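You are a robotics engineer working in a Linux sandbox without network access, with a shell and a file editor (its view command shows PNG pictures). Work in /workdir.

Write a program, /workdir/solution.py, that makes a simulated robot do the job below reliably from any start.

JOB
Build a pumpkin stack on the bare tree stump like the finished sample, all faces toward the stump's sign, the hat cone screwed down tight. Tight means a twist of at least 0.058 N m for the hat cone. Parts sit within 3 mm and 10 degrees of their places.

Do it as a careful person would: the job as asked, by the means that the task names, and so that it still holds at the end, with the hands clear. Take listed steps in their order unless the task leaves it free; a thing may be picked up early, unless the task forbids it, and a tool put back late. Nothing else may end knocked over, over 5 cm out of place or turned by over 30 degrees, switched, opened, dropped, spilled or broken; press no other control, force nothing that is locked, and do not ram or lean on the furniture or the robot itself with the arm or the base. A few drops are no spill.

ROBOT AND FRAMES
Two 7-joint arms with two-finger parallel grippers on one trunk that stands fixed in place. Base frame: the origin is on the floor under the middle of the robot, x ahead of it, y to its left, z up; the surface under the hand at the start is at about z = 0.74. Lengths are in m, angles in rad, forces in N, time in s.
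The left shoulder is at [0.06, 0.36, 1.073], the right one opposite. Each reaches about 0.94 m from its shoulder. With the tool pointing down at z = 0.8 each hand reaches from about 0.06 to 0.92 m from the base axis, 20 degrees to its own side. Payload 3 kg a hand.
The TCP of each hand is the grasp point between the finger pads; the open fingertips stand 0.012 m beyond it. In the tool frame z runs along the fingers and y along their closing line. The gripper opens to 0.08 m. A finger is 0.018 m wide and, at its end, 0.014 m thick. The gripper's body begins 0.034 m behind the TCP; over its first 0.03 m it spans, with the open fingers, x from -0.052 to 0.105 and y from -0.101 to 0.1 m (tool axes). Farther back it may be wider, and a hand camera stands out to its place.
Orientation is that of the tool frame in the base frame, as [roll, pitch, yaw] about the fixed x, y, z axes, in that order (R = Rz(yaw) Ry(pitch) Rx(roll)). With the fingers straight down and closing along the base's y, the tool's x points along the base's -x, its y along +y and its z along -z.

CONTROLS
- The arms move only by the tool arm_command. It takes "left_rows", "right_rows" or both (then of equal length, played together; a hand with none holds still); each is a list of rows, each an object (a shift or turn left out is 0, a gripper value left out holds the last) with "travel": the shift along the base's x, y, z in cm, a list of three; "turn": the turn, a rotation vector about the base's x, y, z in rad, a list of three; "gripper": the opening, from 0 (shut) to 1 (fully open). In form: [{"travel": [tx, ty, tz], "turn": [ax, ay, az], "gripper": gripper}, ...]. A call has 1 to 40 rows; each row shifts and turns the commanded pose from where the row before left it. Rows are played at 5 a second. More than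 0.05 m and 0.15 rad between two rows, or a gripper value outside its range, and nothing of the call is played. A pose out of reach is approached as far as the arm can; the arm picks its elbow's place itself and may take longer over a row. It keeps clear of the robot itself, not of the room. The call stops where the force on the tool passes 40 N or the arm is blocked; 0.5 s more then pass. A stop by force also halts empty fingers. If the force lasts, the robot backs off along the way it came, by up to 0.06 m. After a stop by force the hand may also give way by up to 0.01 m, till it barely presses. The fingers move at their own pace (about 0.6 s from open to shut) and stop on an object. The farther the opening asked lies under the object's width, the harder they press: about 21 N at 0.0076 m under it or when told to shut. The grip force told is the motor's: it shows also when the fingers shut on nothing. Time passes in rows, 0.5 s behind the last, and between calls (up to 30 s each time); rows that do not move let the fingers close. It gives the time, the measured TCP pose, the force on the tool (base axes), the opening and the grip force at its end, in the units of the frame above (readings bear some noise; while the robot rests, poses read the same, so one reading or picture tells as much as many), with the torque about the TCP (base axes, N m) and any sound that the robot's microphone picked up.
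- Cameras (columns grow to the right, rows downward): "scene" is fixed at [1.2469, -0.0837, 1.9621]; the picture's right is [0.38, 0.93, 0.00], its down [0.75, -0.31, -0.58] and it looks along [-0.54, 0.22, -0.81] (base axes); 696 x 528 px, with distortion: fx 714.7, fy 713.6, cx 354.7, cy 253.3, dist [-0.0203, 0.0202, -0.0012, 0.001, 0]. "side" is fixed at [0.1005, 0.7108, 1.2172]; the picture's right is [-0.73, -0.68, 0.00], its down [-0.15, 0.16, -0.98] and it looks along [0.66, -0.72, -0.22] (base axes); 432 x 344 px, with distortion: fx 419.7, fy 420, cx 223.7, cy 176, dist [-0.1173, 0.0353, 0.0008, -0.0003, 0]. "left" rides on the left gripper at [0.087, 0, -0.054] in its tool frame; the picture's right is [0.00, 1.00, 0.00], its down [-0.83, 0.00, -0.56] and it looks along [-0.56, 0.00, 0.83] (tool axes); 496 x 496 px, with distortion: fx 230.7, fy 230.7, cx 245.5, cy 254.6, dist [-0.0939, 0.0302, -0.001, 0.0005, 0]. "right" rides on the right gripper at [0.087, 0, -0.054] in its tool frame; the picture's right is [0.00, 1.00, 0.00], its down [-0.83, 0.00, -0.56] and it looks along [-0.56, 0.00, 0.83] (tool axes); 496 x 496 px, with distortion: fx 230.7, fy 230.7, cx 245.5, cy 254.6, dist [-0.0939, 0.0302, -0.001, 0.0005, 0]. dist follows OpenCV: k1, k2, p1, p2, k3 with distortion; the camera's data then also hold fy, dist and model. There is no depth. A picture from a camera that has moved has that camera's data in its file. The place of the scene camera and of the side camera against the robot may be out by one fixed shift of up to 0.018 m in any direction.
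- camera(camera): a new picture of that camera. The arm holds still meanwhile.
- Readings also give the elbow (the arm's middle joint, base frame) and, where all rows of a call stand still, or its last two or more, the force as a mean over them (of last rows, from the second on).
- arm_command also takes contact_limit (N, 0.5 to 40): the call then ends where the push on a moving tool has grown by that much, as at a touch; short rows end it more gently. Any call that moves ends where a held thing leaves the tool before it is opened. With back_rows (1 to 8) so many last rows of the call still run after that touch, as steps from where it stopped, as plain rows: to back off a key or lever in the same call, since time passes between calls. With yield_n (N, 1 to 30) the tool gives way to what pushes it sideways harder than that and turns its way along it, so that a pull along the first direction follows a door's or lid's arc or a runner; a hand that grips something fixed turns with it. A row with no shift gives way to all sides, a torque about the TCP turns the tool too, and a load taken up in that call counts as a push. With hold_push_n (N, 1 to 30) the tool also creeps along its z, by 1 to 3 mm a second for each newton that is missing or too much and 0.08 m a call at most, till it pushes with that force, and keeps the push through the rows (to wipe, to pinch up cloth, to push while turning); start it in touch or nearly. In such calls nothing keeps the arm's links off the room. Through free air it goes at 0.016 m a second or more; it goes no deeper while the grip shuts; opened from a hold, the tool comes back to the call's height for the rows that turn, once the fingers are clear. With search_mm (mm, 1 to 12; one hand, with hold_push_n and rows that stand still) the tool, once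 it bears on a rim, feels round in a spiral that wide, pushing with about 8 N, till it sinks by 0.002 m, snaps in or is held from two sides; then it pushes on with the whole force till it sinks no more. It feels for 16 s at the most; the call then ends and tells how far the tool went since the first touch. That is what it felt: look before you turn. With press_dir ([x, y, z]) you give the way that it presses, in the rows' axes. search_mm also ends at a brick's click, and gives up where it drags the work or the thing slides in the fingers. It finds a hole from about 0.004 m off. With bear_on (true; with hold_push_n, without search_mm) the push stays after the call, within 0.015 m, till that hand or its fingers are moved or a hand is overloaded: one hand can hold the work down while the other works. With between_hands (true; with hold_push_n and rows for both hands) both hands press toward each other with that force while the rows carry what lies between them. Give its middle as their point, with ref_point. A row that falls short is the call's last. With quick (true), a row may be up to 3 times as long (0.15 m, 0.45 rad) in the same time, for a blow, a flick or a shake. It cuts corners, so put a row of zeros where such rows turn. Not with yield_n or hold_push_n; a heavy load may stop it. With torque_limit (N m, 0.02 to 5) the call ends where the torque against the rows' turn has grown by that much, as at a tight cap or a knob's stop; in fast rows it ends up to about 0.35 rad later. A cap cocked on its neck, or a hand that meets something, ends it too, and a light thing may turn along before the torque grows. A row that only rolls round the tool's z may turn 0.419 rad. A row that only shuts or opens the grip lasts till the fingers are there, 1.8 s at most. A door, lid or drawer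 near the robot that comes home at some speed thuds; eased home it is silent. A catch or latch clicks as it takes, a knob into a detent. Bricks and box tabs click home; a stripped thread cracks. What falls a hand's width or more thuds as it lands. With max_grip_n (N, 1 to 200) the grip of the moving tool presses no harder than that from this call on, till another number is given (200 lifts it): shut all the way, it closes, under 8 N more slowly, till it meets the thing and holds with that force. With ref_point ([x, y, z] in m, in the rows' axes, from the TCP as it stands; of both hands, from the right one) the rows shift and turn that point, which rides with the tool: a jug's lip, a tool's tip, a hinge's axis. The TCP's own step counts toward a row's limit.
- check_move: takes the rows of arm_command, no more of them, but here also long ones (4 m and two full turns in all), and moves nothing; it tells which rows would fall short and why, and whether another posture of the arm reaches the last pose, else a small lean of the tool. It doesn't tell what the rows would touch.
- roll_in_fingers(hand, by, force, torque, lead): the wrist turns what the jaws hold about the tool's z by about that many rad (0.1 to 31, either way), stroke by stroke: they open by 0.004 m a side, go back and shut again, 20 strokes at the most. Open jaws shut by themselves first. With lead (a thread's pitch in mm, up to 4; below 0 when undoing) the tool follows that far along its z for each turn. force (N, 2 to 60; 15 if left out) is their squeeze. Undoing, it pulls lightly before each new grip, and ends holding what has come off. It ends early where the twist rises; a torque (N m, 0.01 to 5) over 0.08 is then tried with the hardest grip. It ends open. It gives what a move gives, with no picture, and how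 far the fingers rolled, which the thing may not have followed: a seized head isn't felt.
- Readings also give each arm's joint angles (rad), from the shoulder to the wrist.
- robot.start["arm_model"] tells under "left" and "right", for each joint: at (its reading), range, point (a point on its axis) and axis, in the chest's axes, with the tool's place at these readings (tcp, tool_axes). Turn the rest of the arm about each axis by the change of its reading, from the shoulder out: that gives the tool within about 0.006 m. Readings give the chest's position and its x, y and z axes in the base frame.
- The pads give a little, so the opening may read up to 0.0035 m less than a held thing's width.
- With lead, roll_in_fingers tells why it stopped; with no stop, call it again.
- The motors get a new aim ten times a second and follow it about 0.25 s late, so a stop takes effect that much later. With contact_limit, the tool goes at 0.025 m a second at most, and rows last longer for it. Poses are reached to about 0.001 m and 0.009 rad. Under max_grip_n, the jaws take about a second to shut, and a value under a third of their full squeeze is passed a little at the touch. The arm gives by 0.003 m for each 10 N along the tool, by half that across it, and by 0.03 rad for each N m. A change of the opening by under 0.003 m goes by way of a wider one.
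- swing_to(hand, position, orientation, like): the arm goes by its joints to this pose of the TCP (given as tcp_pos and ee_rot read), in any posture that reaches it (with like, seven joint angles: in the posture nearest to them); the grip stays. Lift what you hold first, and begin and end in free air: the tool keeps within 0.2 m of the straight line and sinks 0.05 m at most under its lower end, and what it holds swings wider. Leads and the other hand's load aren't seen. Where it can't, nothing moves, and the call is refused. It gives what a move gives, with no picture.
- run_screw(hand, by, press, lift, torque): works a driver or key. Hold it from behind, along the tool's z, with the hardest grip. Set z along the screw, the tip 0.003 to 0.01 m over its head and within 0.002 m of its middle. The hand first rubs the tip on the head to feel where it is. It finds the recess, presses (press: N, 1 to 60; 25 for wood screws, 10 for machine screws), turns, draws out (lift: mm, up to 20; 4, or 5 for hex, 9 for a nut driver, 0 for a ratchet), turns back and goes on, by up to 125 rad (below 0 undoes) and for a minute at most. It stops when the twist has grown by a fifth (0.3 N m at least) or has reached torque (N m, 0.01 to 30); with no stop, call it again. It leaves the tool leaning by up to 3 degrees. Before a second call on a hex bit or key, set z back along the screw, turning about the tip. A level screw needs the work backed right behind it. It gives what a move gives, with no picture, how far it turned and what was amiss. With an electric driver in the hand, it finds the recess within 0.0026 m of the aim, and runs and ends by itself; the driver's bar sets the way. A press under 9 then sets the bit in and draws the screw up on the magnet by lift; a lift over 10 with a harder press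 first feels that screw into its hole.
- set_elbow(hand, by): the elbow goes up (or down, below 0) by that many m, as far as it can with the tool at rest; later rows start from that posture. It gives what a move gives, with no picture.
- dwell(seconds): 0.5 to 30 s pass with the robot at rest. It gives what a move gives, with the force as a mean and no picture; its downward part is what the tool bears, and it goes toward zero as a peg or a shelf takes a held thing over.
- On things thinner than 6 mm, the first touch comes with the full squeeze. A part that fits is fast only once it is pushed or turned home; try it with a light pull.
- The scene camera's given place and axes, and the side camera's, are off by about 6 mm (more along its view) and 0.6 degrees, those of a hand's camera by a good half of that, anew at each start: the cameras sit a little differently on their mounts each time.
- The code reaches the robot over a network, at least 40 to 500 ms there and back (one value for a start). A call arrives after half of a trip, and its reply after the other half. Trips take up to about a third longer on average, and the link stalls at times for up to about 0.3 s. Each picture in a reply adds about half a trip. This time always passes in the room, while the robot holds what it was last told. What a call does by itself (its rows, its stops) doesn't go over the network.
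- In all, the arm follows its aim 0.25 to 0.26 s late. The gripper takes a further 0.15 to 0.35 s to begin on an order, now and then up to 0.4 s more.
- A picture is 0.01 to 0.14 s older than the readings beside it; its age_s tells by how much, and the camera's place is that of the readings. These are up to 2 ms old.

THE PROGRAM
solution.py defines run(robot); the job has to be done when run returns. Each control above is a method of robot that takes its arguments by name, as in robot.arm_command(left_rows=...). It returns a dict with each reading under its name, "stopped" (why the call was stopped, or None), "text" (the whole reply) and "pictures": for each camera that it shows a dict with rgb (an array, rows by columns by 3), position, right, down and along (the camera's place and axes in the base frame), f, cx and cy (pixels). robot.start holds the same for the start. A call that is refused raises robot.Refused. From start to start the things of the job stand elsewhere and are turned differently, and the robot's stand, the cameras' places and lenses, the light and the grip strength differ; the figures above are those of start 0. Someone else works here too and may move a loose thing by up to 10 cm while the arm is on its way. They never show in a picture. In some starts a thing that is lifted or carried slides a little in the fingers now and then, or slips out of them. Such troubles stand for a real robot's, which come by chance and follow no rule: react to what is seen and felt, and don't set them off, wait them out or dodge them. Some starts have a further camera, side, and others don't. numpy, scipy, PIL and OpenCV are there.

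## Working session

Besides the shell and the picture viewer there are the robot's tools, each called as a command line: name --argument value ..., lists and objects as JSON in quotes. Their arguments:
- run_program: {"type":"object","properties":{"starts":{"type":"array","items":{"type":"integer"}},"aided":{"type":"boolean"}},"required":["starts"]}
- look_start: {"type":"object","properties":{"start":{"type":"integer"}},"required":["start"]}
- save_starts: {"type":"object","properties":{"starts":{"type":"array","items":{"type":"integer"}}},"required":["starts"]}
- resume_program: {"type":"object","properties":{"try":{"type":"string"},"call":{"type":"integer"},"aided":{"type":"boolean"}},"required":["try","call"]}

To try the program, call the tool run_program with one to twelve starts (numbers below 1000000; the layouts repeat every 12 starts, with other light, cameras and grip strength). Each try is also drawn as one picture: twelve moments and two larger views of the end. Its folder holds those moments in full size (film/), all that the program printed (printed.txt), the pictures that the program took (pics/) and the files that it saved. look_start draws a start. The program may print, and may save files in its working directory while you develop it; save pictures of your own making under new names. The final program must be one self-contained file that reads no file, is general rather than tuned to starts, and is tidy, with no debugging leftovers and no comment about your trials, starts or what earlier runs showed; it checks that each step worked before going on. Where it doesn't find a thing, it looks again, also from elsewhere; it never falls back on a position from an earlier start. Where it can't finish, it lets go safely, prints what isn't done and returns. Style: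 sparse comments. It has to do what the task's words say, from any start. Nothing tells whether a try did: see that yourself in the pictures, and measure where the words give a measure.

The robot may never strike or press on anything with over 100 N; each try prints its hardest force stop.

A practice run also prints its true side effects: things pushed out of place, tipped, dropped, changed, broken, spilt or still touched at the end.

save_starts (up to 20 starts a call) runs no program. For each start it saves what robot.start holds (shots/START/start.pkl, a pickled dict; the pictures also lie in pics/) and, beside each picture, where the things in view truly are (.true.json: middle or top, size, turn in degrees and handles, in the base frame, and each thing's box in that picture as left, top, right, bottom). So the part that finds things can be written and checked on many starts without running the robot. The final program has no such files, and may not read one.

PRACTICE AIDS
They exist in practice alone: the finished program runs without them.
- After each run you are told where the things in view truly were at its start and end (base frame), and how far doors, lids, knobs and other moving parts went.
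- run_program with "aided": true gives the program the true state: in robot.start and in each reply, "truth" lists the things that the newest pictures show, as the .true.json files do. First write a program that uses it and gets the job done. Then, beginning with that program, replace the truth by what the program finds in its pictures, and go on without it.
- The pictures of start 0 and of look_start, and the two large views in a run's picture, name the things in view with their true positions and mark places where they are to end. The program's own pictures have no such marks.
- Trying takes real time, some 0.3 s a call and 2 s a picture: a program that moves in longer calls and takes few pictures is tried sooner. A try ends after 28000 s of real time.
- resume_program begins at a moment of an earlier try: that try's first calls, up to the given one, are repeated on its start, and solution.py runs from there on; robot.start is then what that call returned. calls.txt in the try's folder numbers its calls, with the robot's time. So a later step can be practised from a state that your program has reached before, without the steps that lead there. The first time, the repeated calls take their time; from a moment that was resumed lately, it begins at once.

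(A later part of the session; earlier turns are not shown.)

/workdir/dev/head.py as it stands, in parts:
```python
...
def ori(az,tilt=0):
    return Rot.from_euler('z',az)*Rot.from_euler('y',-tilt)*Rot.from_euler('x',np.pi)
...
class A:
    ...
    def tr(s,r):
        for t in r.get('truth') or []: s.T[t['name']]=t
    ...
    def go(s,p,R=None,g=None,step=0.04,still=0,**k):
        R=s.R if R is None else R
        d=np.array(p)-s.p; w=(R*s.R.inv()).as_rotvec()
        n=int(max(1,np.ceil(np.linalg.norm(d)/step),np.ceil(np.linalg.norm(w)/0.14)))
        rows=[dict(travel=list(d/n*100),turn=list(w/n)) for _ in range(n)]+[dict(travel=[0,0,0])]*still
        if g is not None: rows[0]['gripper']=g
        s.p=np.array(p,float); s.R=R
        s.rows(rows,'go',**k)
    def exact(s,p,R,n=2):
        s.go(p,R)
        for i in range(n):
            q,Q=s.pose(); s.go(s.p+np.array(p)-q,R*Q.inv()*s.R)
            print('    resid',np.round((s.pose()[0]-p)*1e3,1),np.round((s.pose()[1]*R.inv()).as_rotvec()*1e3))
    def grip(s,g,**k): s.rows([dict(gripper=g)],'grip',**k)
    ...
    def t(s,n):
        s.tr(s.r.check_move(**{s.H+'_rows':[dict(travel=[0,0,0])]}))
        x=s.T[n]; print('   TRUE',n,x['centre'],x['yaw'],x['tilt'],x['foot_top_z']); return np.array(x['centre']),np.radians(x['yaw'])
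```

```bash
cd /workdir; sed -e 's/ q \[[^]]*\]//' -e 's/the commanded pose now.*//' runs/003_start3/printed.txt | cut -c1-200 | head -150
```

```text
go 2.8 [0.3509 0.3012 1.2478] err [ 0.9  1.2 -2.2] [-3. -2. -0.] F [-0.2, 0.2, -0.3] [0.03, -0.04, 0.0] w 0.0801 0.0 []
go 4.8 [ 0.5496 -0.3492  1.1194] err [-0.4  0.8 -0.6] [-2.  3. -1.] F [1.2, 0.0, 0.0] [0.0, -0.03, 0.01] w 0.0801 0.1 []
   TRUE bare tree stump [0.565, -0.363, 0.959] -82.0 0 [0.88, 1.038]
   TRUE large pumpkin head [0.572, -0.22, 0.9] -88.0 0 [0.88, 0.92]
go 6.6 [ 0.5714 -0.2196  1.1197] err [-0.6  0.4 -0.3] [-2.  0. -2.] F [0.0, -0.1, -0.2] [0.02, -0.02, 0.0] w 0.0801 0.1 []
go 8.6 [ 0.5722 -0.2192  1.12  ] err [0.2 0.8 0. ] [1. 1. 4.] F [0.0, -0.4, 0.6] [0.01, 0.03, 0.0] w 0.0801 0.2 []
go 9.4 [ 0.5716 -0.2198  1.1001] err [-0.4  0.2  0.1] [-1.  2.  0.] F [-0.4, -0.1, 0.7] [0.0, -0.01, 0.02] w 0.0801 0.1 []
   TRUE large pumpkin head [0.572, -0.22, 0.9] -88.0 0 [0.88, 0.92]
go 10.5 [ 0.5716 -0.22    1.1   ] err [-0.4  0.   0. ] [1. 1. 0.] F [0.07, -0.03, -0.02] [-0.01, 0.05, -0.04] w 0.0801 0.1 []
go 11.9 [ 0.5712 -0.2171  0.9598] err [-0.8  2.9 -0.2] [-1.  2.  0.] F [-0.6, -0.1, 0.2] [0.0, -0.04, 0.01] w 0.0801 0.0 []
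go 13.1 [ 0.5717 -0.2185  0.9024] err [-0.3  1.5  0.4] [-1.  2.  0.] F [0.6, 0.5, 0.2] [-0.05, -0.01, -0.03] w 0.0801 0.0 []
go 13.9 [ 0.5725 -0.2203  0.9013] err [ 0.2  1.2 -0.3] [-1.  5.  0.] F [-0.1, -0.1, 0.4] [0.06, -0.03, 0.0] w 0.0801 0.1 []
    resid [ 0.5 -0.3 -0.7] [-1.  2.  0.]
go 14.7 [ 0.5727 -0.2204  0.9024] err [0.9 0.8 0.1] [ 3. -0. -2.] F [-0.9, -0.1, 1.2] [-0.05, 0.01, -0.05] w 0.0801 0.2 []
    resid [ 0.7 -0.4  0.4] [ 5. -5. -2.]
grip 16.6 [ 0.5726 -0.2204  0.9023] err [ 0.8  0.8 -0. ] [ 3. -0.  0.] F [-0.03, 0.07, 0.14] [-0.03, 0.03, -0.01] w 0.0544 34.3 []
go 18.5 [ 0.5726 -0.2186  1.1189] err [ 0.6  1.4 -1.1] [ 3. -0.  0.] F [1.4, 0.1, 0.5] [0.01, 0.02, 0.0] w 0.0544 33.8 []
go 19.9 [ 0.5644 -0.3617  1.1205] err [-0.6  1.3  0.5] [ 1. -5. -4.] F [0.5, -0.8, 0.4] [-0.03, -0.02, 0.01] w 0.0544 34.0 []
go 20.9 [ 0.5653 -0.3628  1.0646] err [0.3 0.2 0.6] [-2. -3. -2.] F [-0.1, -0.8, 0.0] [0.03, -0.01, 0.0] w 0.0544 34.2 []
go 21.8 [ 0.5654 -0.3625  1.0641] err [0.7 0.7 0.7] [-3. -4. -3.] F [-0.3, 0.0, -0.6] [0.02, 0.02, 0.02] w 0.0544 33.8 []
    resid [0.4 0.5 0.1] [-1. -1. -2.]
go 22.6 [ 0.5648 -0.3644  1.064 ] err [ 0.5 -0.7  0.7] [ 3. -0. -5.] F [-0.6, 0.3, -1.1] [0.01, -0.03, 0.02] w 0.0544 34.3 []
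    resid [-0.2 -1.4  0. ] [ 6.  4. -2.]
   TRUE large pumpkin head [0.565, -0.365, 1.062] -83.0 0 [1.042, 1.082]
go 23.6 [ 0.5644 -0.3616  1.0638] err [0.1 0.1 0.5] [ 3. -1. -5.] F [0.4, 0.4, -0.8] [0.02, 0.02, -0.01] w 0.0544 34.6 []
   TRUE large pumpkin head [0.565, -0.362, 1.062] -83.0 0 [1.041, 1.082]
go 25.9 [ 0.5644 -0.3623  1.0469] err [ 0.1 -0.6 46.9] [ 3. -1. -5.] F [0.5, -1.0, 0.2] [-0.01, 0.0, 0.0] w 0.0544 34.0 ["stopped in row 7 (right hand): the force on the tool changed by as much as was
   TRUE large pumpkin head [0.564, -0.362, 1.045] -83.0 0 [1.025, 1.065]
search 33.7 [ 0.5656 -0.3634  1.0038] err [  1.2  -1.1 -43.1] [16. -8.  2.] F [0.59, -0.82, 0.62] [-0.03, -0.06, -0.04] w 0.0544 33.5 ['the right tool went since the first touch: [0.001, -0.0016, -0.0
   TRUE large pumpkin head [0.565, -0.363, 1.002] -82.0 1 [0.981, 1.022]
go 34.8 [ 0.5655 -0.3632  1.0059] err [-0.1  0.2  0.1] [0. 0. 0.] F [-0.6, 0.4, 0.2] [-0.02, 0.01, 0.01] w 0.0544 33.8 []
grip 36.0 [ 0.5654 -0.3632  1.0059] err [-0.2  0.2  0.1] [0. 0. 0.] F [-0.05, -0.07, -0.26] [-0.03, 0.0, 0.03] w 0.0798 0.0 []
   TRUE large pumpkin head [0.565, -0.364, 0.93] -82.0 0 [0.91, 0.95]
go 37.4 [ 0.5645 -0.3637  1.1195] err [-0.5 -0.7 -0.5] [ 2. -1. -0.] F [0.7, 0.7, -0.6] [-0.02, 0.01, 0.02] w 0.0798 0.1 []
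   TRUE large pumpkin head [0.565, -0.364, 0.93] -82.0 0 [0.91, 0.95]
   TRUE bare tree stump [0.565, -0.363, 0.959] -83.0 0 [0.88, 1.038]
   TRUE middle pumpkin head [0.652, -0.257, 0.897] 139.0 0 [0.88, 0.914]
go 40.0 [ 0.6523 -0.2571  1.1205] err [ 0.3 -0.1  0.5] [-2. -3. -4.] F [0.0, 0.4, 0.7] [0.03, -0.02, 0.01] w 0.0798 0.0 []
go 41.9 [ 0.6525 -0.2576  1.1205] err [ 0.5 -0.6  0.5] [-3. -1. -3.] F [-0.7, 0.5, 0.8] [0.0, 0.01, 0.03] w 0.0798 0.0 []
go 42.7 [ 0.6525 -0.2574  1.1005] err [ 0.5 -0.4  0.5] [-3. -1.  2.] F [0.3, -0.3, -0.6] [0.0, 0.0, 0.01] w 0.0798 0.0 []
   TRUE middle pumpkin head [0.652, -0.257, 0.897] 139.0 0 [0.88, 0.914]
go 43.8 [ 0.6525 -0.2574  1.1005] err [ 0.5 -0.4  0.5] [-3. -1.  2.] F [-0.07, 0.05, 0.11] [0.0, -0.03, -0.01] w 0.0798 0.0 []
go 45.2 [ 0.6523 -0.2577  0.9584] err [ 0.3 -0.7 -1.6] [-3. -1.  2.] F [-0.5, 0.8, 1.3] [0.01, -0.01, 0.01] w 0.0798 0.1 []
go 46.4 [ 0.6528 -0.2563  0.8997] err [ 0.8  0.7 -0.3] [-3. -1.  2.] F [-0.6, -0.2, 0.0] [-0.02, -0.03, 0.0] w 0.0798 0.1 []
go 47.2 [ 0.6518 -0.2581  0.9001] err [ 0.6 -0.4 -0.2] [1. 2. 4.] F [0.0, -0.4, -0.4] [-0.02, 0.0, -0.02] w 0.0798 0.2 []
    resid [-0.2 -1.1  0.1] [4. 3. 2.]
go 48.0 [ 0.6517 -0.2569  0.8997] err [ 0.3 -0.3 -0.5] [-4.  3.  5.] F [-0.6, -0.5, -0.6] [0.04, -0.04, 0.03] w 0.0798 0.1 []
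    resid [-0.3  0.1 -0.3] [-5.  0.  2.]
grip 50.1 [ 0.6516 -0.2572  0.8998] err [ 0.2 -0.6 -0.4] [-3.  1.  5.] F [0.05, 0.01, -0.27] [-0.01, 0.01, 0.0] w 0.0464 33.4 []
go 52.1 [ 0.6508 -0.2584  1.1188] err [-1.2 -1.4 -1.2] [-3.  3.  5.] F [0.5, -0.9, -0.2] [-0.01, 0.03, 0.01] w 0.0464 34.0 []
go 56.3 [ 0.5655 -0.3643  1.1193] err [ 0.5 -1.3 -0.7] [-0.  0. -7.] F [-0.2, 1.0, 0.2] [0.01, 0.03, 0.0] w 0.0464 33.7 []
go 57.3 [ 0.5666 -0.3632  1.0615] err [ 1.6 -0.2 -0.5] [ 0. -2.  3.] F [-0.2, -0.1, 0.7] [0.03, -0.03, -0.04] w 0.0464 33.9 []
go 58.1 [ 0.5652 -0.3634  1.0616] err [ 1.8 -0.6 -0.9] [ 2. -1. -3.] F [-0.3, -0.4, -0.6] [-0.03, -0.01, 0.01] w 0.0464 33.8 []
    resid [ 0.2 -0.4 -0.4] [ 2.  1. -7.]
go 58.9 [ 0.5654 -0.363   1.0625] err [ 2.2 -0.6 -0.4] [ 2. -1.  0.] F [0.2, -0.3, -0.3] [0.0, -0.01, -0.01] w 0.0464 33.5 []
    resid [0.4 0.  0.5] [ 0. -1.  3.]
   TRUE middle pumpkin head [0.564, -0.363, 1.06] -83.0 0 [1.042, 1.077]
go 60.0 [ 0.5649 -0.3631  1.0623] err [ 0.7 -0.7 -0.6] [ 2. -1.  0.] F [0.1, -0.6, -0.2] [0.02, 0.02, 0.01] w 0.0464 34.1 []
   TRUE middle pumpkin head [0.565, -0.363, 1.059] -83.0 0 [1.042, 1.077]
go 65.0 [ 0.565  -0.3632  1.0039] err [ 0.8 -0.8  3.9] [ 2. -1.  0.] F [-0.1, 0.0, 0.6] [0.0, -0.03, 0.02] w 0.0464 33.8 ["stopped in row 21 (right hand): the force on the tool changed by as much as w
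   TRUE middle pumpkin head [0.565, -0.363, 1.001] -83.0 0 [0.984, 1.018]
go 66.1 [ 0.565  -0.3633  1.0059] err [ 0.  -0.1  0. ] [0. 0. 0.] F [-0.1, -0.4, -0.1] [0.0, 0.01, -0.01] w 0.0464 33.9 []
grip 67.5 [ 0.5651 -0.3633  1.0059] err [ 0.1 -0.1  0. ] [0. 0. 0.] F [-0.02, -0.22, -0.07] [0.03, -0.02, -0.02] w 0.0801 0.1 []
   TRUE middle pumpkin head [0.565, -0.363, 0.967] -83.0 0 [0.95, 0.984]
go 68.8 [ 0.5637 -0.3613  1.1183] err [-1.3  1.7 -1.7] [ 0. -1. -0.] F [-1.1, 0.4, 0.4] [0.0, 0.01, 0.03] w 0.0801 0.1 []
   TRUE middle pumpkin head [0.565, -0.363, 0.967] -83.0 0 [0.95, 0.984]
   TRUE bare tree stump [0.565, -0.363, 0.959] -83.0 0 [0.88, 1.038]
   TRUE small pumpkin head [0.466, -0.392, 0.894] -125.0 0 [0.88, 0.909]
go 72.3 [ 0.4645 -0.3918  1.1199] err [-1.5  0.2 -0.1] [ 1.  3. -2.] F [-1.1, -0.1, 0.1] [0.03, 0.0, 0.02] w 0.0801 0.0 []
go 74.0 [ 0.4659 -0.3917  1.1199] err [-0.1  0.3 -0.1] [ 2.  4. -0.] F [-0.2, 0.5, 0.4] [0.01, 0.0, -0.01] w 0.0801 0.0 []
go 74.8 [ 0.4661 -0.3918  1.0997] err [ 0.1  0.2 -0.3] [ 2.  4. -0.] F [-0.3, 0.1, 0.6] [0.01, -0.01, 0.04] w 0.0801 0.0 []
   TRUE small pumpkin head [0.466, -0.392, 0.894] -125.0 0 [0.88, 0.909]
go 75.8 [ 0.4661 -0.392   1.0996] err [ 0.1  0.  -0.4] [ 2.  4. -0.] F [-0.11, -0.11, -0.03] [0.04, 0.03, 0.0] w 0.0801 0.1 []
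go 77.4 [ 0.4678 -0.3907  0.9591] err [ 1.8  1.3 -0.9] [ 4.  5. -0.] F [-0.8, 0.3, -0.5] [0.0, 0.04, -0.03] w 0.0801 0.1 []
go 78.6 [ 0.4663 -0.391   0.8994] err [0.3 1.  1.4] [ 4.  5. -0.] F [0.2, -0.1, 0.1] [-0.04, 0.0, 0.01] w 0.0801 0.0 []
go 79.4 [ 0.4669 -0.3918  0.8971] err [1.2 1.2 0.5] [ 6. -2. -1.] F [-0.4, -1.1, -0.4] [-0.02, 0.02, -0.01] w 0.0801 0.0 []
    resid [ 0.9  0.2 -0.9] [ 2. -7. -0.]
go 80.2 [ 0.4653 -0.3926  0.8984] err [0.5 0.6 0.9] [ 3. -2. -1.] F [0.0, -0.3, -0.2] [-0.04, 0.0, -0.03] w 0.0801 0.0 []
    resid [-0.7 -0.6  0.4] [-3. -0. -0.]
grip 81.6 [ 0.4653 -0.3926  0.8984] err [0.5 0.6 0.9] [ 3. -2. -1.] F [-0.14, 0.21, -0.05] [-0.03, -0.01, 0.01] w 0.0391 34.0 []
go 83.6 [ 0.4647 -0.3902  1.1214] err [-1.3  1.8  1.4] [ 3. -2. -1.] F [0.7, 0.5, -0.9] [0.04, 0.01, 0.01] w 0.0391 34.4 []
go 85.4 [ 0.5662 -0.3625  1.1188] err [ 1.2  0.5 -1.2] [-2.  3. -0.] F [0.4, -0.2, 0.6] [-0.02, 0.01, 0.0] w 0.0391 34.1 []
go 86.4 [ 0.5653 -0.3621  1.0601] err [0.3 0.9 0.1] [-2. -0. -2.] F [-0.2, 0.8, 0.4] [-0.02, -0.04, -0.02] w 0.0391 34.0 []
go 87.2 [ 0.5656 -0.3638  1.0597] err [ 0.9  0.1 -0.2] [-1.  2. -4.] F [-0.6, -0.8, 0.3] [0.03, -0.04, -0.01] w 0.0391 33.7 []
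    resid [ 0.6 -0.8 -0.3] [ 0.  2. -2.]
go 88.0 [ 0.5649 -0.3628  1.0598] err [ 0.8  0.3 -0.4] [-3.  4. -6.] F [0.2, 0.0, 0.0] [0.01, 0.04, 0.02] w 0.0391 34.7 []
    resid [-0.1  0.2 -0.2] [-2.  2. -2.]
   TRUE small pumpkin head [0.565, -0.363, 1.056] -83.0 0 [1.041, 1.071]
go 89.1 [ 0.5649 -0.3629  1.0598] err [ 0.8  0.2 -0.4] [-1.  4. -6.] F [-0.08, 0.14, -0.09] [0.02, -0.01, 0.01] w 0.0391 34.0 []
   TRUE small pumpkin head [0.565, -0.363, 1.056] -83.0 0 [1.041, 1.071]
go 94.1 [ 0.5646 -0.3638  1.0038] err [ 0.5 -0.7  3.8] [-3.  4. -6.] F [0.4, 0.5, 0.0] [0.02, 0.01, 0.02] w 0.0391 34.0 ["stopped in row 21 (right hand): the force on the tool changed by as much as wa
   TRUE small pumpkin head [0.565, -0.364, 1.0] -83.0 0 [0.985, 1.015]
go 95.1 [ 0.5644 -0.3633  1.0056] err [-0.2  0.5 -0.2] [ 0. -2. -0.] F [1.4, -1.4, -0.6] [-0.01, 0.01, 0.0] w 0.0391 34.1 []
grip 96.8 [ 0.5644 -0.3633  1.0057] err [-0.2  0.5 -0.1] [ 0. -2.  7.] F [0.11, -0.12, -0.09] [0.03, -0.02, -0.01] w 0.0802 0.1 []
   TRUE small pumpkin head [0.565, -0.364, 0.998] -83.0 0 [0.984, 1.013]
go 98.2 [ 0.5678 -0.3634  1.1178] err [ 2.8 -0.4 -2.2] [ 0. -2.  9.] F [-0.6, -0.2, -0.9] [-0.02, 0.04, 0.0] w 0.0802 0.0 []
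   TRUE small pumpkin head [0.565, -0.364, 0.998] -83.0 0 [0.984, 1.013]
   TRUE bare tree stump [0.565, -0.363, 0.959] -83.0 0 [0.88, 1.038]
   TRUE hat brim [0.556, -0.477, 0.887] -175.0 0 [0.88, 0.894]
go 100.6 [ 0.5587 -0.476   1.1198] err [ 2.7  1.  -0.2] [ 5. -5.  9.] F [-0.2, 0.6, -0.1] [0.02, -0.01, 0.0] w 0.0802 0.0 []
go 104.2 [ 0.5559 -0.4758  1.1196] err [-0.1  1.2 -0.4] [6. 5. 5.] F [-0.1, 0.3, 0.1] [0.0, 0.0, -0.03] w 0.0802 0.1 []
go 105.0 [ 0.5556 -0.4765  1.1009] err [-0.4  0.5  0.9] [5. 5. 4.] F [0.4, -0.1, -0.5] [-0.04, -0.02, 0.0] w 0.0802 0.1 []
   TRUE hat brim [0.556, -0.477, 0.887] -175.0 0 [0.88, 0.894]
go 106.0 [ 0.5557 -0.4765  1.1009] err [-0.3  0.5  0.9] [5. 5. 6.] F [-0.05, 0.07, -0.24] [0.02, 0.02, -0.03] w 0.0802 0.0 []
go 107.5 [ 0.5545 -0.4769  0.9596] err [-1.5  0.1 -0.4] [5. 5. 4.] F [-0.5, -0.6, 0.3] [-0.02, -0.02, 0.03] w 0.0802 0.0 []
go 108.8 [ 0.5549 -0.4773  0.8971] err [-1.1 -0.3  0.1] [5. 4. 5.] F [-0.2, 0.5, -0.2] [0.01, 0.02, 0.05] w 0.0802 0.0 []
go 109.6 [ 0.556  -0.4767  0.8971] err [-1.1 -0.   0.2] [ 3.  5. 10.] F [-0.6, -0.4, 0.2] [0.0, -0.01, 0.05] w 0.0802 0.1 []
    resid [0.  0.3 0.1] [-2.  1.  6.]
go 110.4 [ 0.556  -0.4767  0.8972] err [-1.1  0.3  0.4] [1. 5. 7.] F [0.5, -0.7, -0.5] [0.01, 0.01, 0.02] w 0.0802 0.1 []
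    resid [0.  0.3 0.2] [-2. -0. -3.]
grip 112.0 [ 0.5564 -0.477   0.8973] err [-0.7  0.   0.5] [1. 5. 7.] F [0.27, 0.32, 0.04] [0.02, -0.01, 0.05] w 0.0283 34.0 []
go 113.9 [ 0.5545 -0.4759  1.1193] err [-1.5  1.1 -0.7] [1. 7. 7.] F [-0.9, 0.4, -0.6] [0.01, 0.0, 0.01] w 0.0283 33.8 []
go 115.2 [ 0.5653 -0.3631  1.1188] err [ 0.3 -0.1 -1.2] [4. 5. 5.] F [-0.3, 0.7, -0.2] [0.03, -0.01, -0.02] w 0.0283 34.0 []
go 116.2 [ 0.565  -0.3623  1.0602] err [0.  0.7 1.2] [3. 2. 5.] F [-0.6, -0.4, -0.1] [0.01, -0.02, 0.01] w 0.0283 34.2 []
go 117.0 [ 0.5655 -0.3633  1.0587] err [0.5 0.4 0.9] [6. 5. 9.] F [-0.6, 0.1, -0.3] [-0.01, 0.01, 0.0] w 0.0283 34.6 []
    resid [ 0.5 -0.3 -0.3] [3. 4. 5.]
go 117.8 [ 0.5645 -0.3635  1.0589] err [ 0.  -0.1  0.8] [1. 4. 7.] F [0.4, 1.4, 0.6] [-0.01, -0.01, 0.0] w 0.0283 33.7 []
    resid [-0.5 -0.5 -0.1] [-5. -1. -2.]
   TRUE hat brim [0.565, -0.364, 1.048] -173.0 0 [1.041, 1.055]
go 118.9 [ 0.5642 -0.3625  1.0589] err [-0.3 -0.1  0.8] [1. 6. 5.] F [0.5, -1.0, 0.2] [0.02, -0.01, -0.02] w 0.0283 33.6 []
   TRUE hat brim [0.564, -0.363, 1.048] -173.0 0 [1.041, 1.055]
go 121.2 [ 0.5643 -0.3623  1.0414] err [-0.2  0.1 41.4] [1. 6. 5.] F [-0.2, -0.4, 0.2] [0.0, -0.02, 0.05] w 0.0283 33.9 ["stopped in row 8 (right hand): the force on the tool changed by as much as was
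   TRUE hat brim [0.564, -0.363, 1.031] -173.0 0 [1.024, 1.038]
search 141.1 [ 0.5654 -0.3628  1.0302] err [  1.1  -0.5 -11.2] [  5.   1. -18.] F [0.32, -1.06, 3.56] [0.06, -0.01, 0.01] w 0.0283 33.8 ['the right tool went since the first touch: [0.0009, -0.0006, -
   TRUE hat brim [0.565, -0.363, 1.02] -174.0 0 [1.013, 1.027]
go 142.1 [ 0.5654 -0.3632  1.0308] err [ 0.  -0.4 -1.4] [ 0.  2. 19.] F [-0.8, 1.7, -1.1] [0.0, 0.02, 0.01] w 0.0283 33.9 []
grip 143.5 [ 0.5659 -0.3643  1.0312] err [ 0.5 -1.5 -1. ] [-7. -2. 17.] F [-0.27, 0.82, -0.17] [0.01, 0.0, 0.02] w 0.0799 0.1 []
   TRUE hat brim [0.565, -0.363, 1.02] -173.0 0 [1.013, 1.027]
go 144.8 [ 0.5641 -0.3647  1.1193] err [-0.9 -1.7 -0.7] [-7. -2. 17.] F [-0.4, -0.8, 0.3] [0.02, 0.06, -0.01] w 0.0799 0.1 []
   TRUE hat brim [0.565, -0.363, 1.02] -173.0 0 [1.013, 1.027]
   TRUE hat cone [0.7, -0.415, 0.905] -19.0 0 [0.88, 0.93]
go 147.6 [ 0.7009 -0.4172  1.1201] err [ 0.9 -2.2  0.1] [-8.  5. 14.] F [-0.4, 0.9, 0.7] [-0.04, 0.0, -0.04] w 0.0799 0.1 []
   TRUE hat cone [0.7, -0.415, 0.905] -19.0 0 [0.88, 0.93]
go 149.5 [ 0.6996 -0.4179  0.9613] err [-0.4 -2.9  1.3] [-6.  0. 17.] F [0.1, -0.2, 0.5] [-0.01, -0.01, -0.01] w 0.0799 0.0 []
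go 150.6 [ 0.6998 -0.4171  0.8985] err [-0.2 -2.1 -0.5] [-6.  1. 17.] F [-0.5, -0.2, 0.3] [-0.02, -0.02, -0.03] w 0.0799 0.0 []
go 151.4 [ 0.7002 -0.4152  0.8986] err [ 0.  -2.3 -0.9] [-4.  6. 18.] F [0.0, 0.2, 0.0] [-0.04, -0.01, 0.05] w 0.0799 0.0 []
    resid [ 0.2 -0.2 -0.4] [2. 5. 0.]
go 152.3 [ 0.7004 -0.4151  0.8988] err [ 0.4 -2.4 -1.1] [-5. -2. 17.] F [0.3, 0.5, 0.9] [0.0, -0.01, 0.01] w 0.0799 0.1 []
    resid [ 0.4 -0.1 -0.2] [-1. -8. -1.]
grip 154.2 [ 0.7004 -0.4151  0.8989] err [ 0.4 -2.4 -1. ] [-6.  0. 17.] F [0.12, -0.02, -0.04] [0.02, 0.0, -0.01] w 0.027 34.5 []
go 156.2 [ 0.6997 -0.4173  1.1191] err [-0.3 -2.3 -0.9] [-6.  0. 17.] F [-0.4, -0.1, -0.6] [-0.03, 0.01, -0.02] w 0.027 33.9 []
   TRUE bare tree stump [0.565, -0.363, 0.959] -83.0 0 [0.88, 1.038]
go 158.5 [ 0.5649 -0.3643  1.1201] err [-0.1 -1.3  0.1] [-6.  0. 17.] F [0.6, 0.4, -0.8] [-0.01, 0.05, 0.03] w 0.027 33.9 []
go 160.2 [ 0.564  -0.3652  1.0597] err [-1.  -2.2 -1.3] [-4.  1. 15.] F [-0.2, 0.4, 0.0] [-0.02, 0.01, 0.0] w 0.027 33.8 []
go 161.0 [ 0.5656 -0.3622  1.0617] err [-0.4 -1.4 -0.6] [-8.  2. 22.] F [-0.6, 0.1, 0.2] [-0.02, -0.02, -0.02] w 0.027 33.5 []
    resid [0.6 0.8 0.7] [-4.  1.  6.]
go 161.8 [ 0.5653 -0.3635  1.0606] err [-0.1 -1.9 -1. ] [-4.  6. 18.] F [-0.1, 0.9, 0.1] [0.02, 0.0, -0.01] w 0.027 34.3 []
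    resid [ 0.3 -0.5 -0.4] [ 4.  5. -4.]
   TRUE hat cone [0.565, -0.364, 1.067] -19.0 1 [1.042, 1.092]
go 162.9 [ 0.5649 -0.3628  1.0604] err [-0.5 -2.2 -1.2] [-4.  6. 20.] F [-0.2, 0.4, 0.6] [0.0, -0.01, 0.01] w 0.027 33.8 []
```

```bash
cd /workdir; sed -e 's/ q \[[^]]*\]//' runs/003_start3/printed.txt | tail -n +151 | head -8; grep search runs/003_start3/printed.txt; grep -n roll runs/003_start3/calls.txt | cut -c1-200; tail -32 runs/003_start3/calls.txt | cut -c1-150 | head -12
```

```text
   TRUE hat cone [0.564, -0.363, 1.067] -19.0 1 [1.042, 1.092]
go 164.9 [ 0.5655 -0.3635  1.056 ] err [ 0.1 -2.9 16. ] [-4.  6. 20.] F [0.1, 0.5, -0.2] [0.01, 0.02, -0.04] w 0.027 34.3 ["stopped in row 6 (right hand): the force on the tool changed by as much as was asked; the commanded pose now lies on the row's line, as far along as the tool got"]
   TRUE hat cone [0.565, -0.364, 1.062] -19.0 1 [1.037, 1.088]
roll 193.9 [ 0.5647 -0.3632  1.055 ] err [-0.8  0.3 -1. ] [  5.   1. -13.] F [0.14, -0.02, 0.21] [0.0, 0.02, 0.02] w 0.0427 0.0 ['fingers rolled: 6.283', 'strokes: 4']
   TRUE hat cone [0.565, -0.363, 1.055] -20.0 0 [1.03, 1.08]
   TRUE bare tree stump [0.565, -0.363, 0.959] -83.0 0 [0.88, 1.038]
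roll 223.5 [ 0.565  -0.3634  1.054 ] err [-0.5  0.1 -2. ] [ 14.   3. -12.] F [0.02, -0.24, -0.9] [0.0, -0.01, -0.01] w 0.0427 0.0 ['fingers rolled: 6.283', 'strokes: 4']
   TRUE hat cone [0.565, -0.363, 1.054] -20.0 0 [1.029, 1.079]
search 33.7 [ 0.5656 -0.3634  1.0038] err [  1.2  -1.1 -43.1] [16. -8.  2.] F [0.59, -0.82, 0.62] [-0.03, -0.06, -0.04] w 0.0544 33.5 q [-0.1, -0.04, 0.08, 2.31, 0.03, 0.87, -1.08] ['the right tool went since the first touch: [0.001, -0.0016, -0.0429]', 'stopped in row 3 (right hand): it sank and bears again, or is held from two sides; the commanded pose is now the measured one']
search 141.1 [ 0.5654 -0.3628  1.0302] err [  1.1  -0.5 -11.2] [  5.   1. -18.] F [0.32, -1.06, 3.56] [0.06, -0.01, 0.01] w 0.0283 33.8 q [-0.07, -0.08, 0.06, 2.27, 0.0, 0.95, -1.53] ['the right tool went since the first touch: [0.0009, -0.0006, -0.0001]']
171:171 193.9 s roll_in_fingers
174:174 223.5 s roll_in_fingers
177:177 253.9 s roll_in_fingers
180:180 285.0 s roll_in_fingers
183:183 310.9 s roll_in_fingers
186:186 324.2 s roll_in_fingers
160 158.5 s arm_command
161 160.2 s arm_command
162 161.0 s arm_command
163 161.8 s arm_command
164 161.9 s camera
165 162.1 s check_move
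166 162.9 s arm_command
167 163.0 s check_move
168 164.9 s arm_command
169 165.0 s camera
170 165.2 s check_move
171 193.9 s roll_in_fingers
```

```bash
cd /workdir; cat dev/head.py > solution.py; cat >> solution.py <<'E'
def run(robot):
    a=A(robot,'right')
    a.exact([0.565,-0.3633,1.046],ori(np.pi*1.3))
    a.go(a.p,ori(np.pi*1.75))
    a.grip(0)
    tot=0
    for d in [20,20,20,10,10,10]+[5]*16+[10]*8:
        tot+=d
        S=robot.arm_command(right_rows=[dict(turn=[0,0,-np.radians(d)/2])]*2)
        m=np.mean([robot.dwell(seconds=0.5)['right_moment'] for i in range(12)],0)
        a.tr(robot.dwell(seconds=0.5))
        print(tot,np.round(m,3),S['right_force'],a.T['hat cone']['yaw'],a.T['bare tree stump']['yaw'],[l for l in S['text'].split('\n') if not l.startswith(('left','right','chest','clock'))])
    a.grip(1); a.t('hat cone')
E
```

```text
(no output)
```

resume_program --try "003_start3" --call 180 --aided true

```text
start 3: the program ran to its end; ended at 756 s after 427 calls; force stops 0; side effects: none; picture: runs/004_start3/film.png
truly, at the start (base frame, m): bare tree stump middle [0.565, -0.363, 0.959], turned -82.0 degrees; large pumpkin head middle [0.572, -0.22, 0.9], turned -88.0 degrees; middle pumpkin head middle [0.652, -0.257, 0.897], turned 139.0 degrees; small pumpkin head middle [0.466, -0.392, 0.894], turned -125.0 degrees; hat brim middle [0.556, -0.477, 0.887], turned -175.0 degrees; hat cone middle [0.7, -0.415, 0.905], turned -19.0 degrees; notebook middle [0.635, 0.1, 0.886], turned 90.0 degrees; finished sample stack middle [0.755, -0.275, 0.979], turned -90.0 degrees
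truly, at the end (base frame, m): bare tree stump middle [0.565, -0.361, 0.959], turned -179.0 degrees; large pumpkin head middle [0.565, -0.361, 0.93], turned -179.0 degrees; middle pumpkin head middle [0.565, -0.361, 0.967], turned -179.0 degrees; small pumpkin head middle [0.566, -0.361, 0.998], turned -179.0 degrees; hat brim middle [0.566, -0.361, 1.02], turned 90.0 degrees; hat cone middle [0.565, -0.361, 1.052], turned 97.0 degrees; finished sample stack middle [0.755, -0.275, 0.979], turned -90.0 degrees; top white drawer tower drawer middle [0.627, -0.35, 0.729], slid to 0.0 (shut 0.0, open 0.304)
truly, parts that move: top white drawer tower drawer slides from 0 (shut) to 304 (open) mm: 0 at the start, 0 to 0 on the way, 0 at the end; top drawer slides from 0 (shut) to 304 (open) mm: 0 at the start, 0 to 0 on the way, 0 at the end; second white drawer tower drawer slides from 0 (shut) to 304 (open) mm: 0 at the start, 0 to 0 on the way, 0 at the end
 0.4, -0.2] [0.04, 0.01, 0.04] w 0.0421 0.2 q [0.04, -0.1, -0.04, 2.25, -0.0, 0.99, -0.95] []
    resid [-0.5  0.1 -0.1] [1. 5. 3.]
go 291.1 [ 0.5638 -0.3628  1.0463] err [-0.7  0.9 -0. ] [-5.  5.  3.] F [-0.1, 0.5, 0.0] [0.01, 0.02, -0.03] w 0.0421 0.1 q [0.1, -0.1, -0.1, 2.25, -0.02, 0.99, -2.35] []
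grip 292.9 [ 0.564  -0.3626  1.0463] err [-0.5  1.1 -0. ] [-5.  4. -1.] F [0.68, 0.6, 0.13] [-0.03, 0.01, -0.01] w 0.0281 33.4 q [0.1, -0.1, -0.1, 2.25, -0.02, 1.0, -2.35] []
20 [-0.029  0.025 -0.005] [0.7, 1.7, 0.3] -41.0 -83.0 []
40 [ 0.03   0.035 -0.014] [1.8, -0.5, 0.5] -60.0 -85.0 []
60 [0.027 0.012 0.005] [1.1, 0.5, -1.4] -79.0 -85.0 []
70 [ 0.032 -0.001  0.002] [1.5, -1.4, 1.2] -89.0 -85.0 []
80 [ 0.028 -0.001 -0.004] [0.7, -0.4, -1.0] -98.0 -85.0 []
90 [ 0.047 -0.004 -0.008] [1.5, -2.1, 0.3] -108.0 -86.0 []
95 [-0.035 -0.055 -0.003] [1.3, -2.3, -0.5] -113.0 -87.0 []
100 [-0.001 -0.023  0.   ] [0.8, -1.1, -0.3] -117.0 -87.0 []
105 [-0.007  0.015 -0.003] [0.3, -0.5, -0.3] -121.0 -87.0 []
110 [ 0.    -0.03   0.001] [0.0, -0.2, 0.1] -125.0 -87.0 []
115 [ 0.007  0.029 -0.002] [-0.4, 0.7, -0.3] -130.0 -87.0 []
120 [ 0.061 -0.023  0.015] [-2.5, 1.1, 0.4] -136.0 -87.0 []
125 [0.008 0.019 0.   ] [0.5, -0.1, 0.2] -140.0 -87.0 []
130 [ 0.098 -0.018  0.02 ] [-3.0, 0.9, 0.7] -145.0 -90.0 []
135 [0.026 0.033 0.004] [0.6, 0.1, 1.5] -150.0 -94.0 []
140 [-0.012 -0.001 -0.001] [0.5, -0.4, 0.2] -155.0 -94.0 []
145 [-0.032 -0.006  0.001] [1.4, 1.0, 0.4] -160.0 -98.0 []
150 [-0.031 -0.008  0.   ] [1.5, -1.2, -0.2] -165.0 -99.0 []
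155 [ 0.004  0.012 -0.003] [0.6, 2.9, 2.5] -170.0 -104.0 []
160 [-0.073 -0.002  0.006] [2.9, -1.7, 2.1] -175.0 -109.0 []
165 [ 0.072 -0.011  0.005] [-0.1, 1.9, 0.5] -180.0 -113.0 []
170 [-0.014  0.02   0.017] [-0.4, 1.1, -0.2] 175.0 -115.0 []
180 [-0.002 -0.012 -0.002] [1.8, 0.8, 0.8] 165.0 -120.0 []
190 [ 0.002  0.    -0.009] [0.1, 0.4, 0.0] 155.0 -127.0 []
200 [ 0.014 -0.017  0.018] [0.3, 0.2, -0.2] 146.0 -134.0 []
210 [0.004 0.001 0.021] [0.1, 0.4, 0.5] 136.0 -143.0 []
220 [-0.022  0.014  0.004] [-0.4, -0.4, -0.1] 126.0 -152.0 []
230 [ 0.017 -0.005  0.028] [0.5, 0.2, -0.3] 116.0 -161.0 []
240 [ 0.005 -0.027  0.005] [0.2, 0.8, -1.0] 106.0 -170.0 []
250 [ 0.004 -0.004  0.015] [-0.3, 0.3, 0.1] 97.0 -179.0 []
grip 756.1 [ 0.5642 -0.3631  1.0472] err [-0.3  0.6  0.9] [  -2.    3. 1918.] F [-0.07, -0.06, 0.23] [0.01, -0.04, 0.01] w 0.0796 0.0 q [-0.1, -0.1, 0.09, 2.25, 0.0, 0.99, 2.0] []
   TRUE hat cone [0.565, -0.361, 1.052] 97.0 0 [1.027, 1.077]
```

```bash
cd /workdir; cat dev/head.py > solution.py; cat >> solution.py <<'E'
def run(robot):
    a=A(robot,'right')
    a.exact([0.565,-0.3633,1.046],ori(np.pi*1.3))
    a.exact([0.565,-0.3633,1.046],ori(np.pi*1.75))
    a.grip(0)
    tot=0
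    for d in [30,30,30,10,10]+[5]*22+[10]*4:
        tot+=d
        n=4 if d>10 else 2
        S=robot.arm_command(right_rows=[dict(turn=[0,0,0])]*8+[dict(turn=[0,0,-np.radians(d)/n])]*n,hold_push_n=20,bear_on=True)
        ms=[robot.dwell(seconds=0.5)['right_moment'] for i in range(10)]
        m=np.mean(ms,0)
        D=robot.dwell(seconds=0.5);a.tr(D)
        print(tot,np.round(m,3),S['right_moment'][2],D['right_mean force'],S['right_tcp_pos'][2],a.T['hat cone']['yaw'],a.T['bare tree stump']['yaw'],[l[:40] for l in S['text'].split('\n') if not l.startswith(('left','right','chest','clock'))])
    a.grip(1); a.t('hat cone')
E
```

```text
(no output)
```

resume_program --try "003_start3" --call 180 --aided true

```text
start 3: the program ran to its end; ended at 755 s after 381 calls; force stops 0; side effects: stack cone is still touched; picture: runs/005_start3/film.png
truly, at the start (base frame, m): bare tree stump middle [0.565, -0.363, 0.959], turned -82.0 degrees; large pumpkin head middle [0.572, -0.22, 0.9], turned -88.0 degrees; middle pumpkin head middle [0.652, -0.257, 0.897], turned 139.0 degrees; small pumpkin head middle [0.466, -0.392, 0.894], turned -125.0 degrees; hat brim middle [0.556, -0.477, 0.887], turned -175.0 degrees; hat cone middle [0.7, -0.415, 0.905], turned -19.0 degrees; notebook middle [0.635, 0.1, 0.886], turned 90.0 degrees; finished sample stack middle [0.755, -0.275, 0.979], turned -90.0 degrees
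truly, at the end (base frame, m): bare tree stump middle [0.559, -0.371, 0.959], turned -107.0 degrees; large pumpkin head middle [0.558, -0.371, 0.93], turned -107.0 degrees; middle pumpkin head middle [0.559, -0.371, 0.967], turned -108.0 degrees; small pumpkin head middle [0.559, -0.371, 0.999], turned -109.0 degrees; hat brim middle [0.559, -0.372, 1.02], turned 160.0 degrees; hat cone middle [0.559, -0.372, 1.052], turned 149.0 degrees; finished sample stack middle [0.755, -0.275, 0.979], turned -90.0 degrees; top white drawer tower drawer middle [0.627, -0.35, 0.729], slid to 0.0 (shut 0.0, open 0.304)
truly, parts that move: top white drawer tower drawer slides from 0 (shut) to 304 (open) mm: 0 at the start, 0 to 0 on the way, 0 at the end
39] 1.0462 -51.0 -83.0 []
60 [0.045 0.296 0.001] 0.0 [-4.18, 0.05, 19.43] 1.0461 -80.0 -83.0 []
90 [ 0.16   0.229 -0.006] 0.02 [-4.51, -0.27, 19.17] 1.046 -110.0 -83.0 []
100 [0.093 0.1   0.001] -0.02 [-3.05, 0.58, 18.83] 1.046 -120.0 -83.0 []
110 [ 0.132  0.085 -0.005] 0.0 [-2.46, 1.19, 18.84] 1.046 -130.0 -83.0 []
115 [ 0.136  0.08  -0.   ] 0.04 [-2.79, 1.16, 18.77] 1.046 -135.0 -83.0 []
120 [-0.069 -0.001  0.014] 0.03 [-2.54, -0.12, 18.82] 1.046 -140.0 -83.0 []
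125 [0.168 0.067 0.01 ] 0.07 [-2.99, 1.33, 18.98] 1.046 -144.0 -83.0 []
130 [-0.058 -0.024  0.017] 0.06 [-1.43, -0.4, 18.24] 1.046 -149.0 -83.0 []
135 [-0.101 -0.016  0.038] 0.16 [-2.18, -0.95, 20.41] 1.046 -154.0 -83.0 []
140 [-0.103  0.003  0.005] 0.08 [-1.15, 1.68, 20.43] 1.046 -159.0 -83.0 []
145 [-0.09  -0.019  0.023] 0.21 [-0.93, 2.17, 20.16] 1.0461 -164.0 -83.0 []
150 [-0.092  0.008  0.07 ] 0.29 [0.16, 0.72, 20.1] 1.046 -169.0 -84.0 []
155 [-0.083 -0.019  0.042] 0.23 [0.37, 0.86, 19.85] 1.0461 -172.0 -84.0 []
160 [ 0.095 -0.119  0.042] 0.24 [0.21, 0.52, 20.0] 1.0461 -174.0 -84.0 []
165 [-0.102  0.045  0.049] 0.3 [-0.17, 1.07, 20.16] 1.0462 -175.0 -84.0 []
170 [ 0.083 -0.058  0.067] 0.34 [-1.02, 2.28, 19.8] 1.0462 -178.0 -84.0 []
175 [ 0.066 -0.073  0.081] 0.39 [-1.36, 1.94, 20.29] 1.046 179.0 -84.0 []
180 [ 0.11  -0.198  0.119] 0.51 [-1.4, 1.75, 19.74] 1.0458 175.0 -85.0 []
185 [ 0.084 -0.222  0.123] 0.44 [-1.72, 2.25, 19.68] 1.0455 174.0 -85.0 []
190 [ 0.074 -0.241  0.121] 0.37 [-1.78, 2.67, 19.79] 1.0455 173.0 -85.0 []
195 [ 0.069 -0.263  0.123] 0.34 [-0.61, 4.94, 19.63] 1.0456 171.0 -86.0 []
200 [ 0.07  -0.325  0.096] 0.38 [-0.04, 5.32, 19.3] 1.0455 170.0 -87.0 []
205 [-0.02  -0.221  0.06 ] 0.25 [4.0, 5.28, 18.63] 1.0454 169.0 -88.0 []
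210 [-0.003 -0.282  0.079] 0.2 [2.52, 6.28, 20.72] 1.0453 168.0 -88.0 []
215 [-0.013 -0.418  0.113] 0.33 [1.79, 6.0, 20.67] 1.0454 168.0 -89.0 []
220 [-0.121 -0.066  0.044] 0.17 [4.75, 4.63, 18.73] 1.0448 167.0 -89.0 []
230 [-0.117  0.027  0.087] 0.29 [2.17, -1.74, 19.93] 1.0425 162.0 -94.0 []
240 [0.024 0.035 0.127] 0.32 [2.09, -1.17, 20.13] 1.0424 160.0 -96.0 []
250 [ 0.181 -0.074  0.082] 0.37 [3.91, 0.72, 21.07] 1.0423 158.0 -98.0 []
260 [ 0.22  -0.168  0.037] 0.09 [-4.92, 3.91, 20.0] 1.0432 149.0 -107.0 []
grip 754.9 [ 0.5659 -0.3622  1.0427] err [-0.3  1.5 -2.7] [ -18.    3. 1740.] F [-5.29, 3.61, 20.59] [-0.31, -0.05, -0.07] w 0.0795 0.1 q [-0.99, -0.16, 0.96, 2.25, 0.15, 0.98, 2.07] []
   TRUE hat cone [0.559, -0.372, 1.052] 149.0 1 [1.027, 1.077]
```

```bash
cd /workdir; cut -c1-170 runs/005_start3/printed.txt | tail -n +11
```

```text
grip 294.6 [ 0.5652 -0.3633  1.0463] err [-1.   0.4  0.9] [ 0.  2. -5.] F [0.09, 0.27, 0.32] [-0.05, 0.05, 0.03] w 0.0279 34.0 q [0.1, -0.1, -0.11, 2.25, -0.0, 0.99, -2.3
30 [-0.025  0.243  0.002] -0.03 [-4.27, 0.89, 19.39] 1.0462 -51.0 -83.0 []
60 [0.045 0.296 0.001] 0.0 [-4.18, 0.05, 19.43] 1.0461 -80.0 -83.0 []
90 [ 0.16   0.229 -0.006] 0.02 [-4.51, -0.27, 19.17] 1.046 -110.0 -83.0 []
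100 [0.093 0.1   0.001] -0.02 [-3.05, 0.58, 18.83] 1.046 -120.0 -83.0 []
110 [ 0.132  0.085 -0.005] 0.0 [-2.46, 1.19, 18.84] 1.046 -130.0 -83.0 []
115 [ 0.136  0.08  -0.   ] 0.04 [-2.79, 1.16, 18.77] 1.046 -135.0 -83.0 []
120 [-0.069 -0.001  0.014] 0.03 [-2.54, -0.12, 18.82] 1.046 -140.0 -83.0 []
125 [0.168 0.067 0.01 ] 0.07 [-2.99, 1.33, 18.98] 1.046 -144.0 -83.0 []
130 [-0.058 -0.024  0.017] 0.06 [-1.43, -0.4, 18.24] 1.046 -149.0 -83.0 []
135 [-0.101 -0.016  0.038] 0.16 [-2.18, -0.95, 20.41] 1.046 -154.0 -83.0 []
140 [-0.103  0.003  0.005] 0.08 [-1.15, 1.68, 20.43] 1.046 -159.0 -83.0 []
145 [-0.09  -0.019  0.023] 0.21 [-0.93, 2.17, 20.16] 1.0461 -164.0 -83.0 []
150 [-0.092  0.008  0.07 ] 0.29 [0.16, 0.72, 20.1] 1.046 -169.0 -84.0 []
155 [-0.083 -0.019  0.042] 0.23 [0.37, 0.86, 19.85] 1.0461 -172.0 -84.0 []
160 [ 0.095 -0.119  0.042] 0.24 [0.21, 0.52, 20.0] 1.0461 -174.0 -84.0 []
165 [-0.102  0.045  0.049] 0.3 [-0.17, 1.07, 20.16] 1.0462 -175.0 -84.0 []
170 [ 0.083 -0.058  0.067] 0.34 [-1.02, 2.28, 19.8] 1.0462 -178.0 -84.0 []
175 [ 0.066 -0.073  0.081] 0.39 [-1.36, 1.94, 20.29] 1.046 179.0 -84.0 []
180 [ 0.11  -0.198  0.119] 0.51 [-1.4, 1.75, 19.74] 1.0458 175.0 -85.0 []
185 [ 0.084 -0.222  0.123] 0.44 [-1.72, 2.25, 19.68] 1.0455 174.0 -85.0 []
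190 [ 0.074 -0.241  0.121] 0.37 [-1.78, 2.67, 19.79] 1.0455 173.0 -85.0 []
195 [ 0.069 -0.263  0.123] 0.34 [-0.61, 4.94, 19.63] 1.0456 171.0 -86.0 []
200 [ 0.07  -0.325  0.096] 0.38 [-0.04, 5.32, 19.3] 1.0455 170.0 -87.0 []
205 [-0.02  -0.221  0.06 ] 0.25 [4.0, 5.28, 18.63] 1.0454 169.0 -88.0 []
210 [-0.003 -0.282  0.079] 0.2 [2.52, 6.28, 20.72] 1.0453 168.0 -88.0 []
215 [-0.013 -0.418  0.113] 0.33 [1.79, 6.0, 20.67] 1.0454 168.0 -89.0 []
220 [-0.121 -0.066  0.044] 0.17 [4.75, 4.63, 18.73] 1.0448 167.0 -89.0 []
230 [-0.117  0.027  0.087] 0.29 [2.17, -1.74, 19.93] 1.0425 162.0 -94.0 []
240 [0.024 0.035 0.127] 0.32 [2.09, -1.17, 20.13] 1.0424 160.0 -96.0 []
250 [ 0.181 -0.074  0.082] 0.37 [3.91, 0.72, 21.07] 1.0423 158.0 -98.0 []
260 [ 0.22  -0.168  0.037] 0.09 [-4.92, 3.91, 20.0] 1.0432 149.0 -107.0 []
grip 754.9 [ 0.5659 -0.3622  1.0427] err [-0.3  1.5 -2.7] [ -18.    3. 1740.] F [-5.29, 3.61, 20.59] [-0.31, -0.05, -0.07] w 0.0795 0.1 q [-0.99, -0.16, 0.96, 2.25, 0.15,
   TRUE hat cone [0.559, -0.372, 1.052] 149.0 1 [1.027, 1.077]
```

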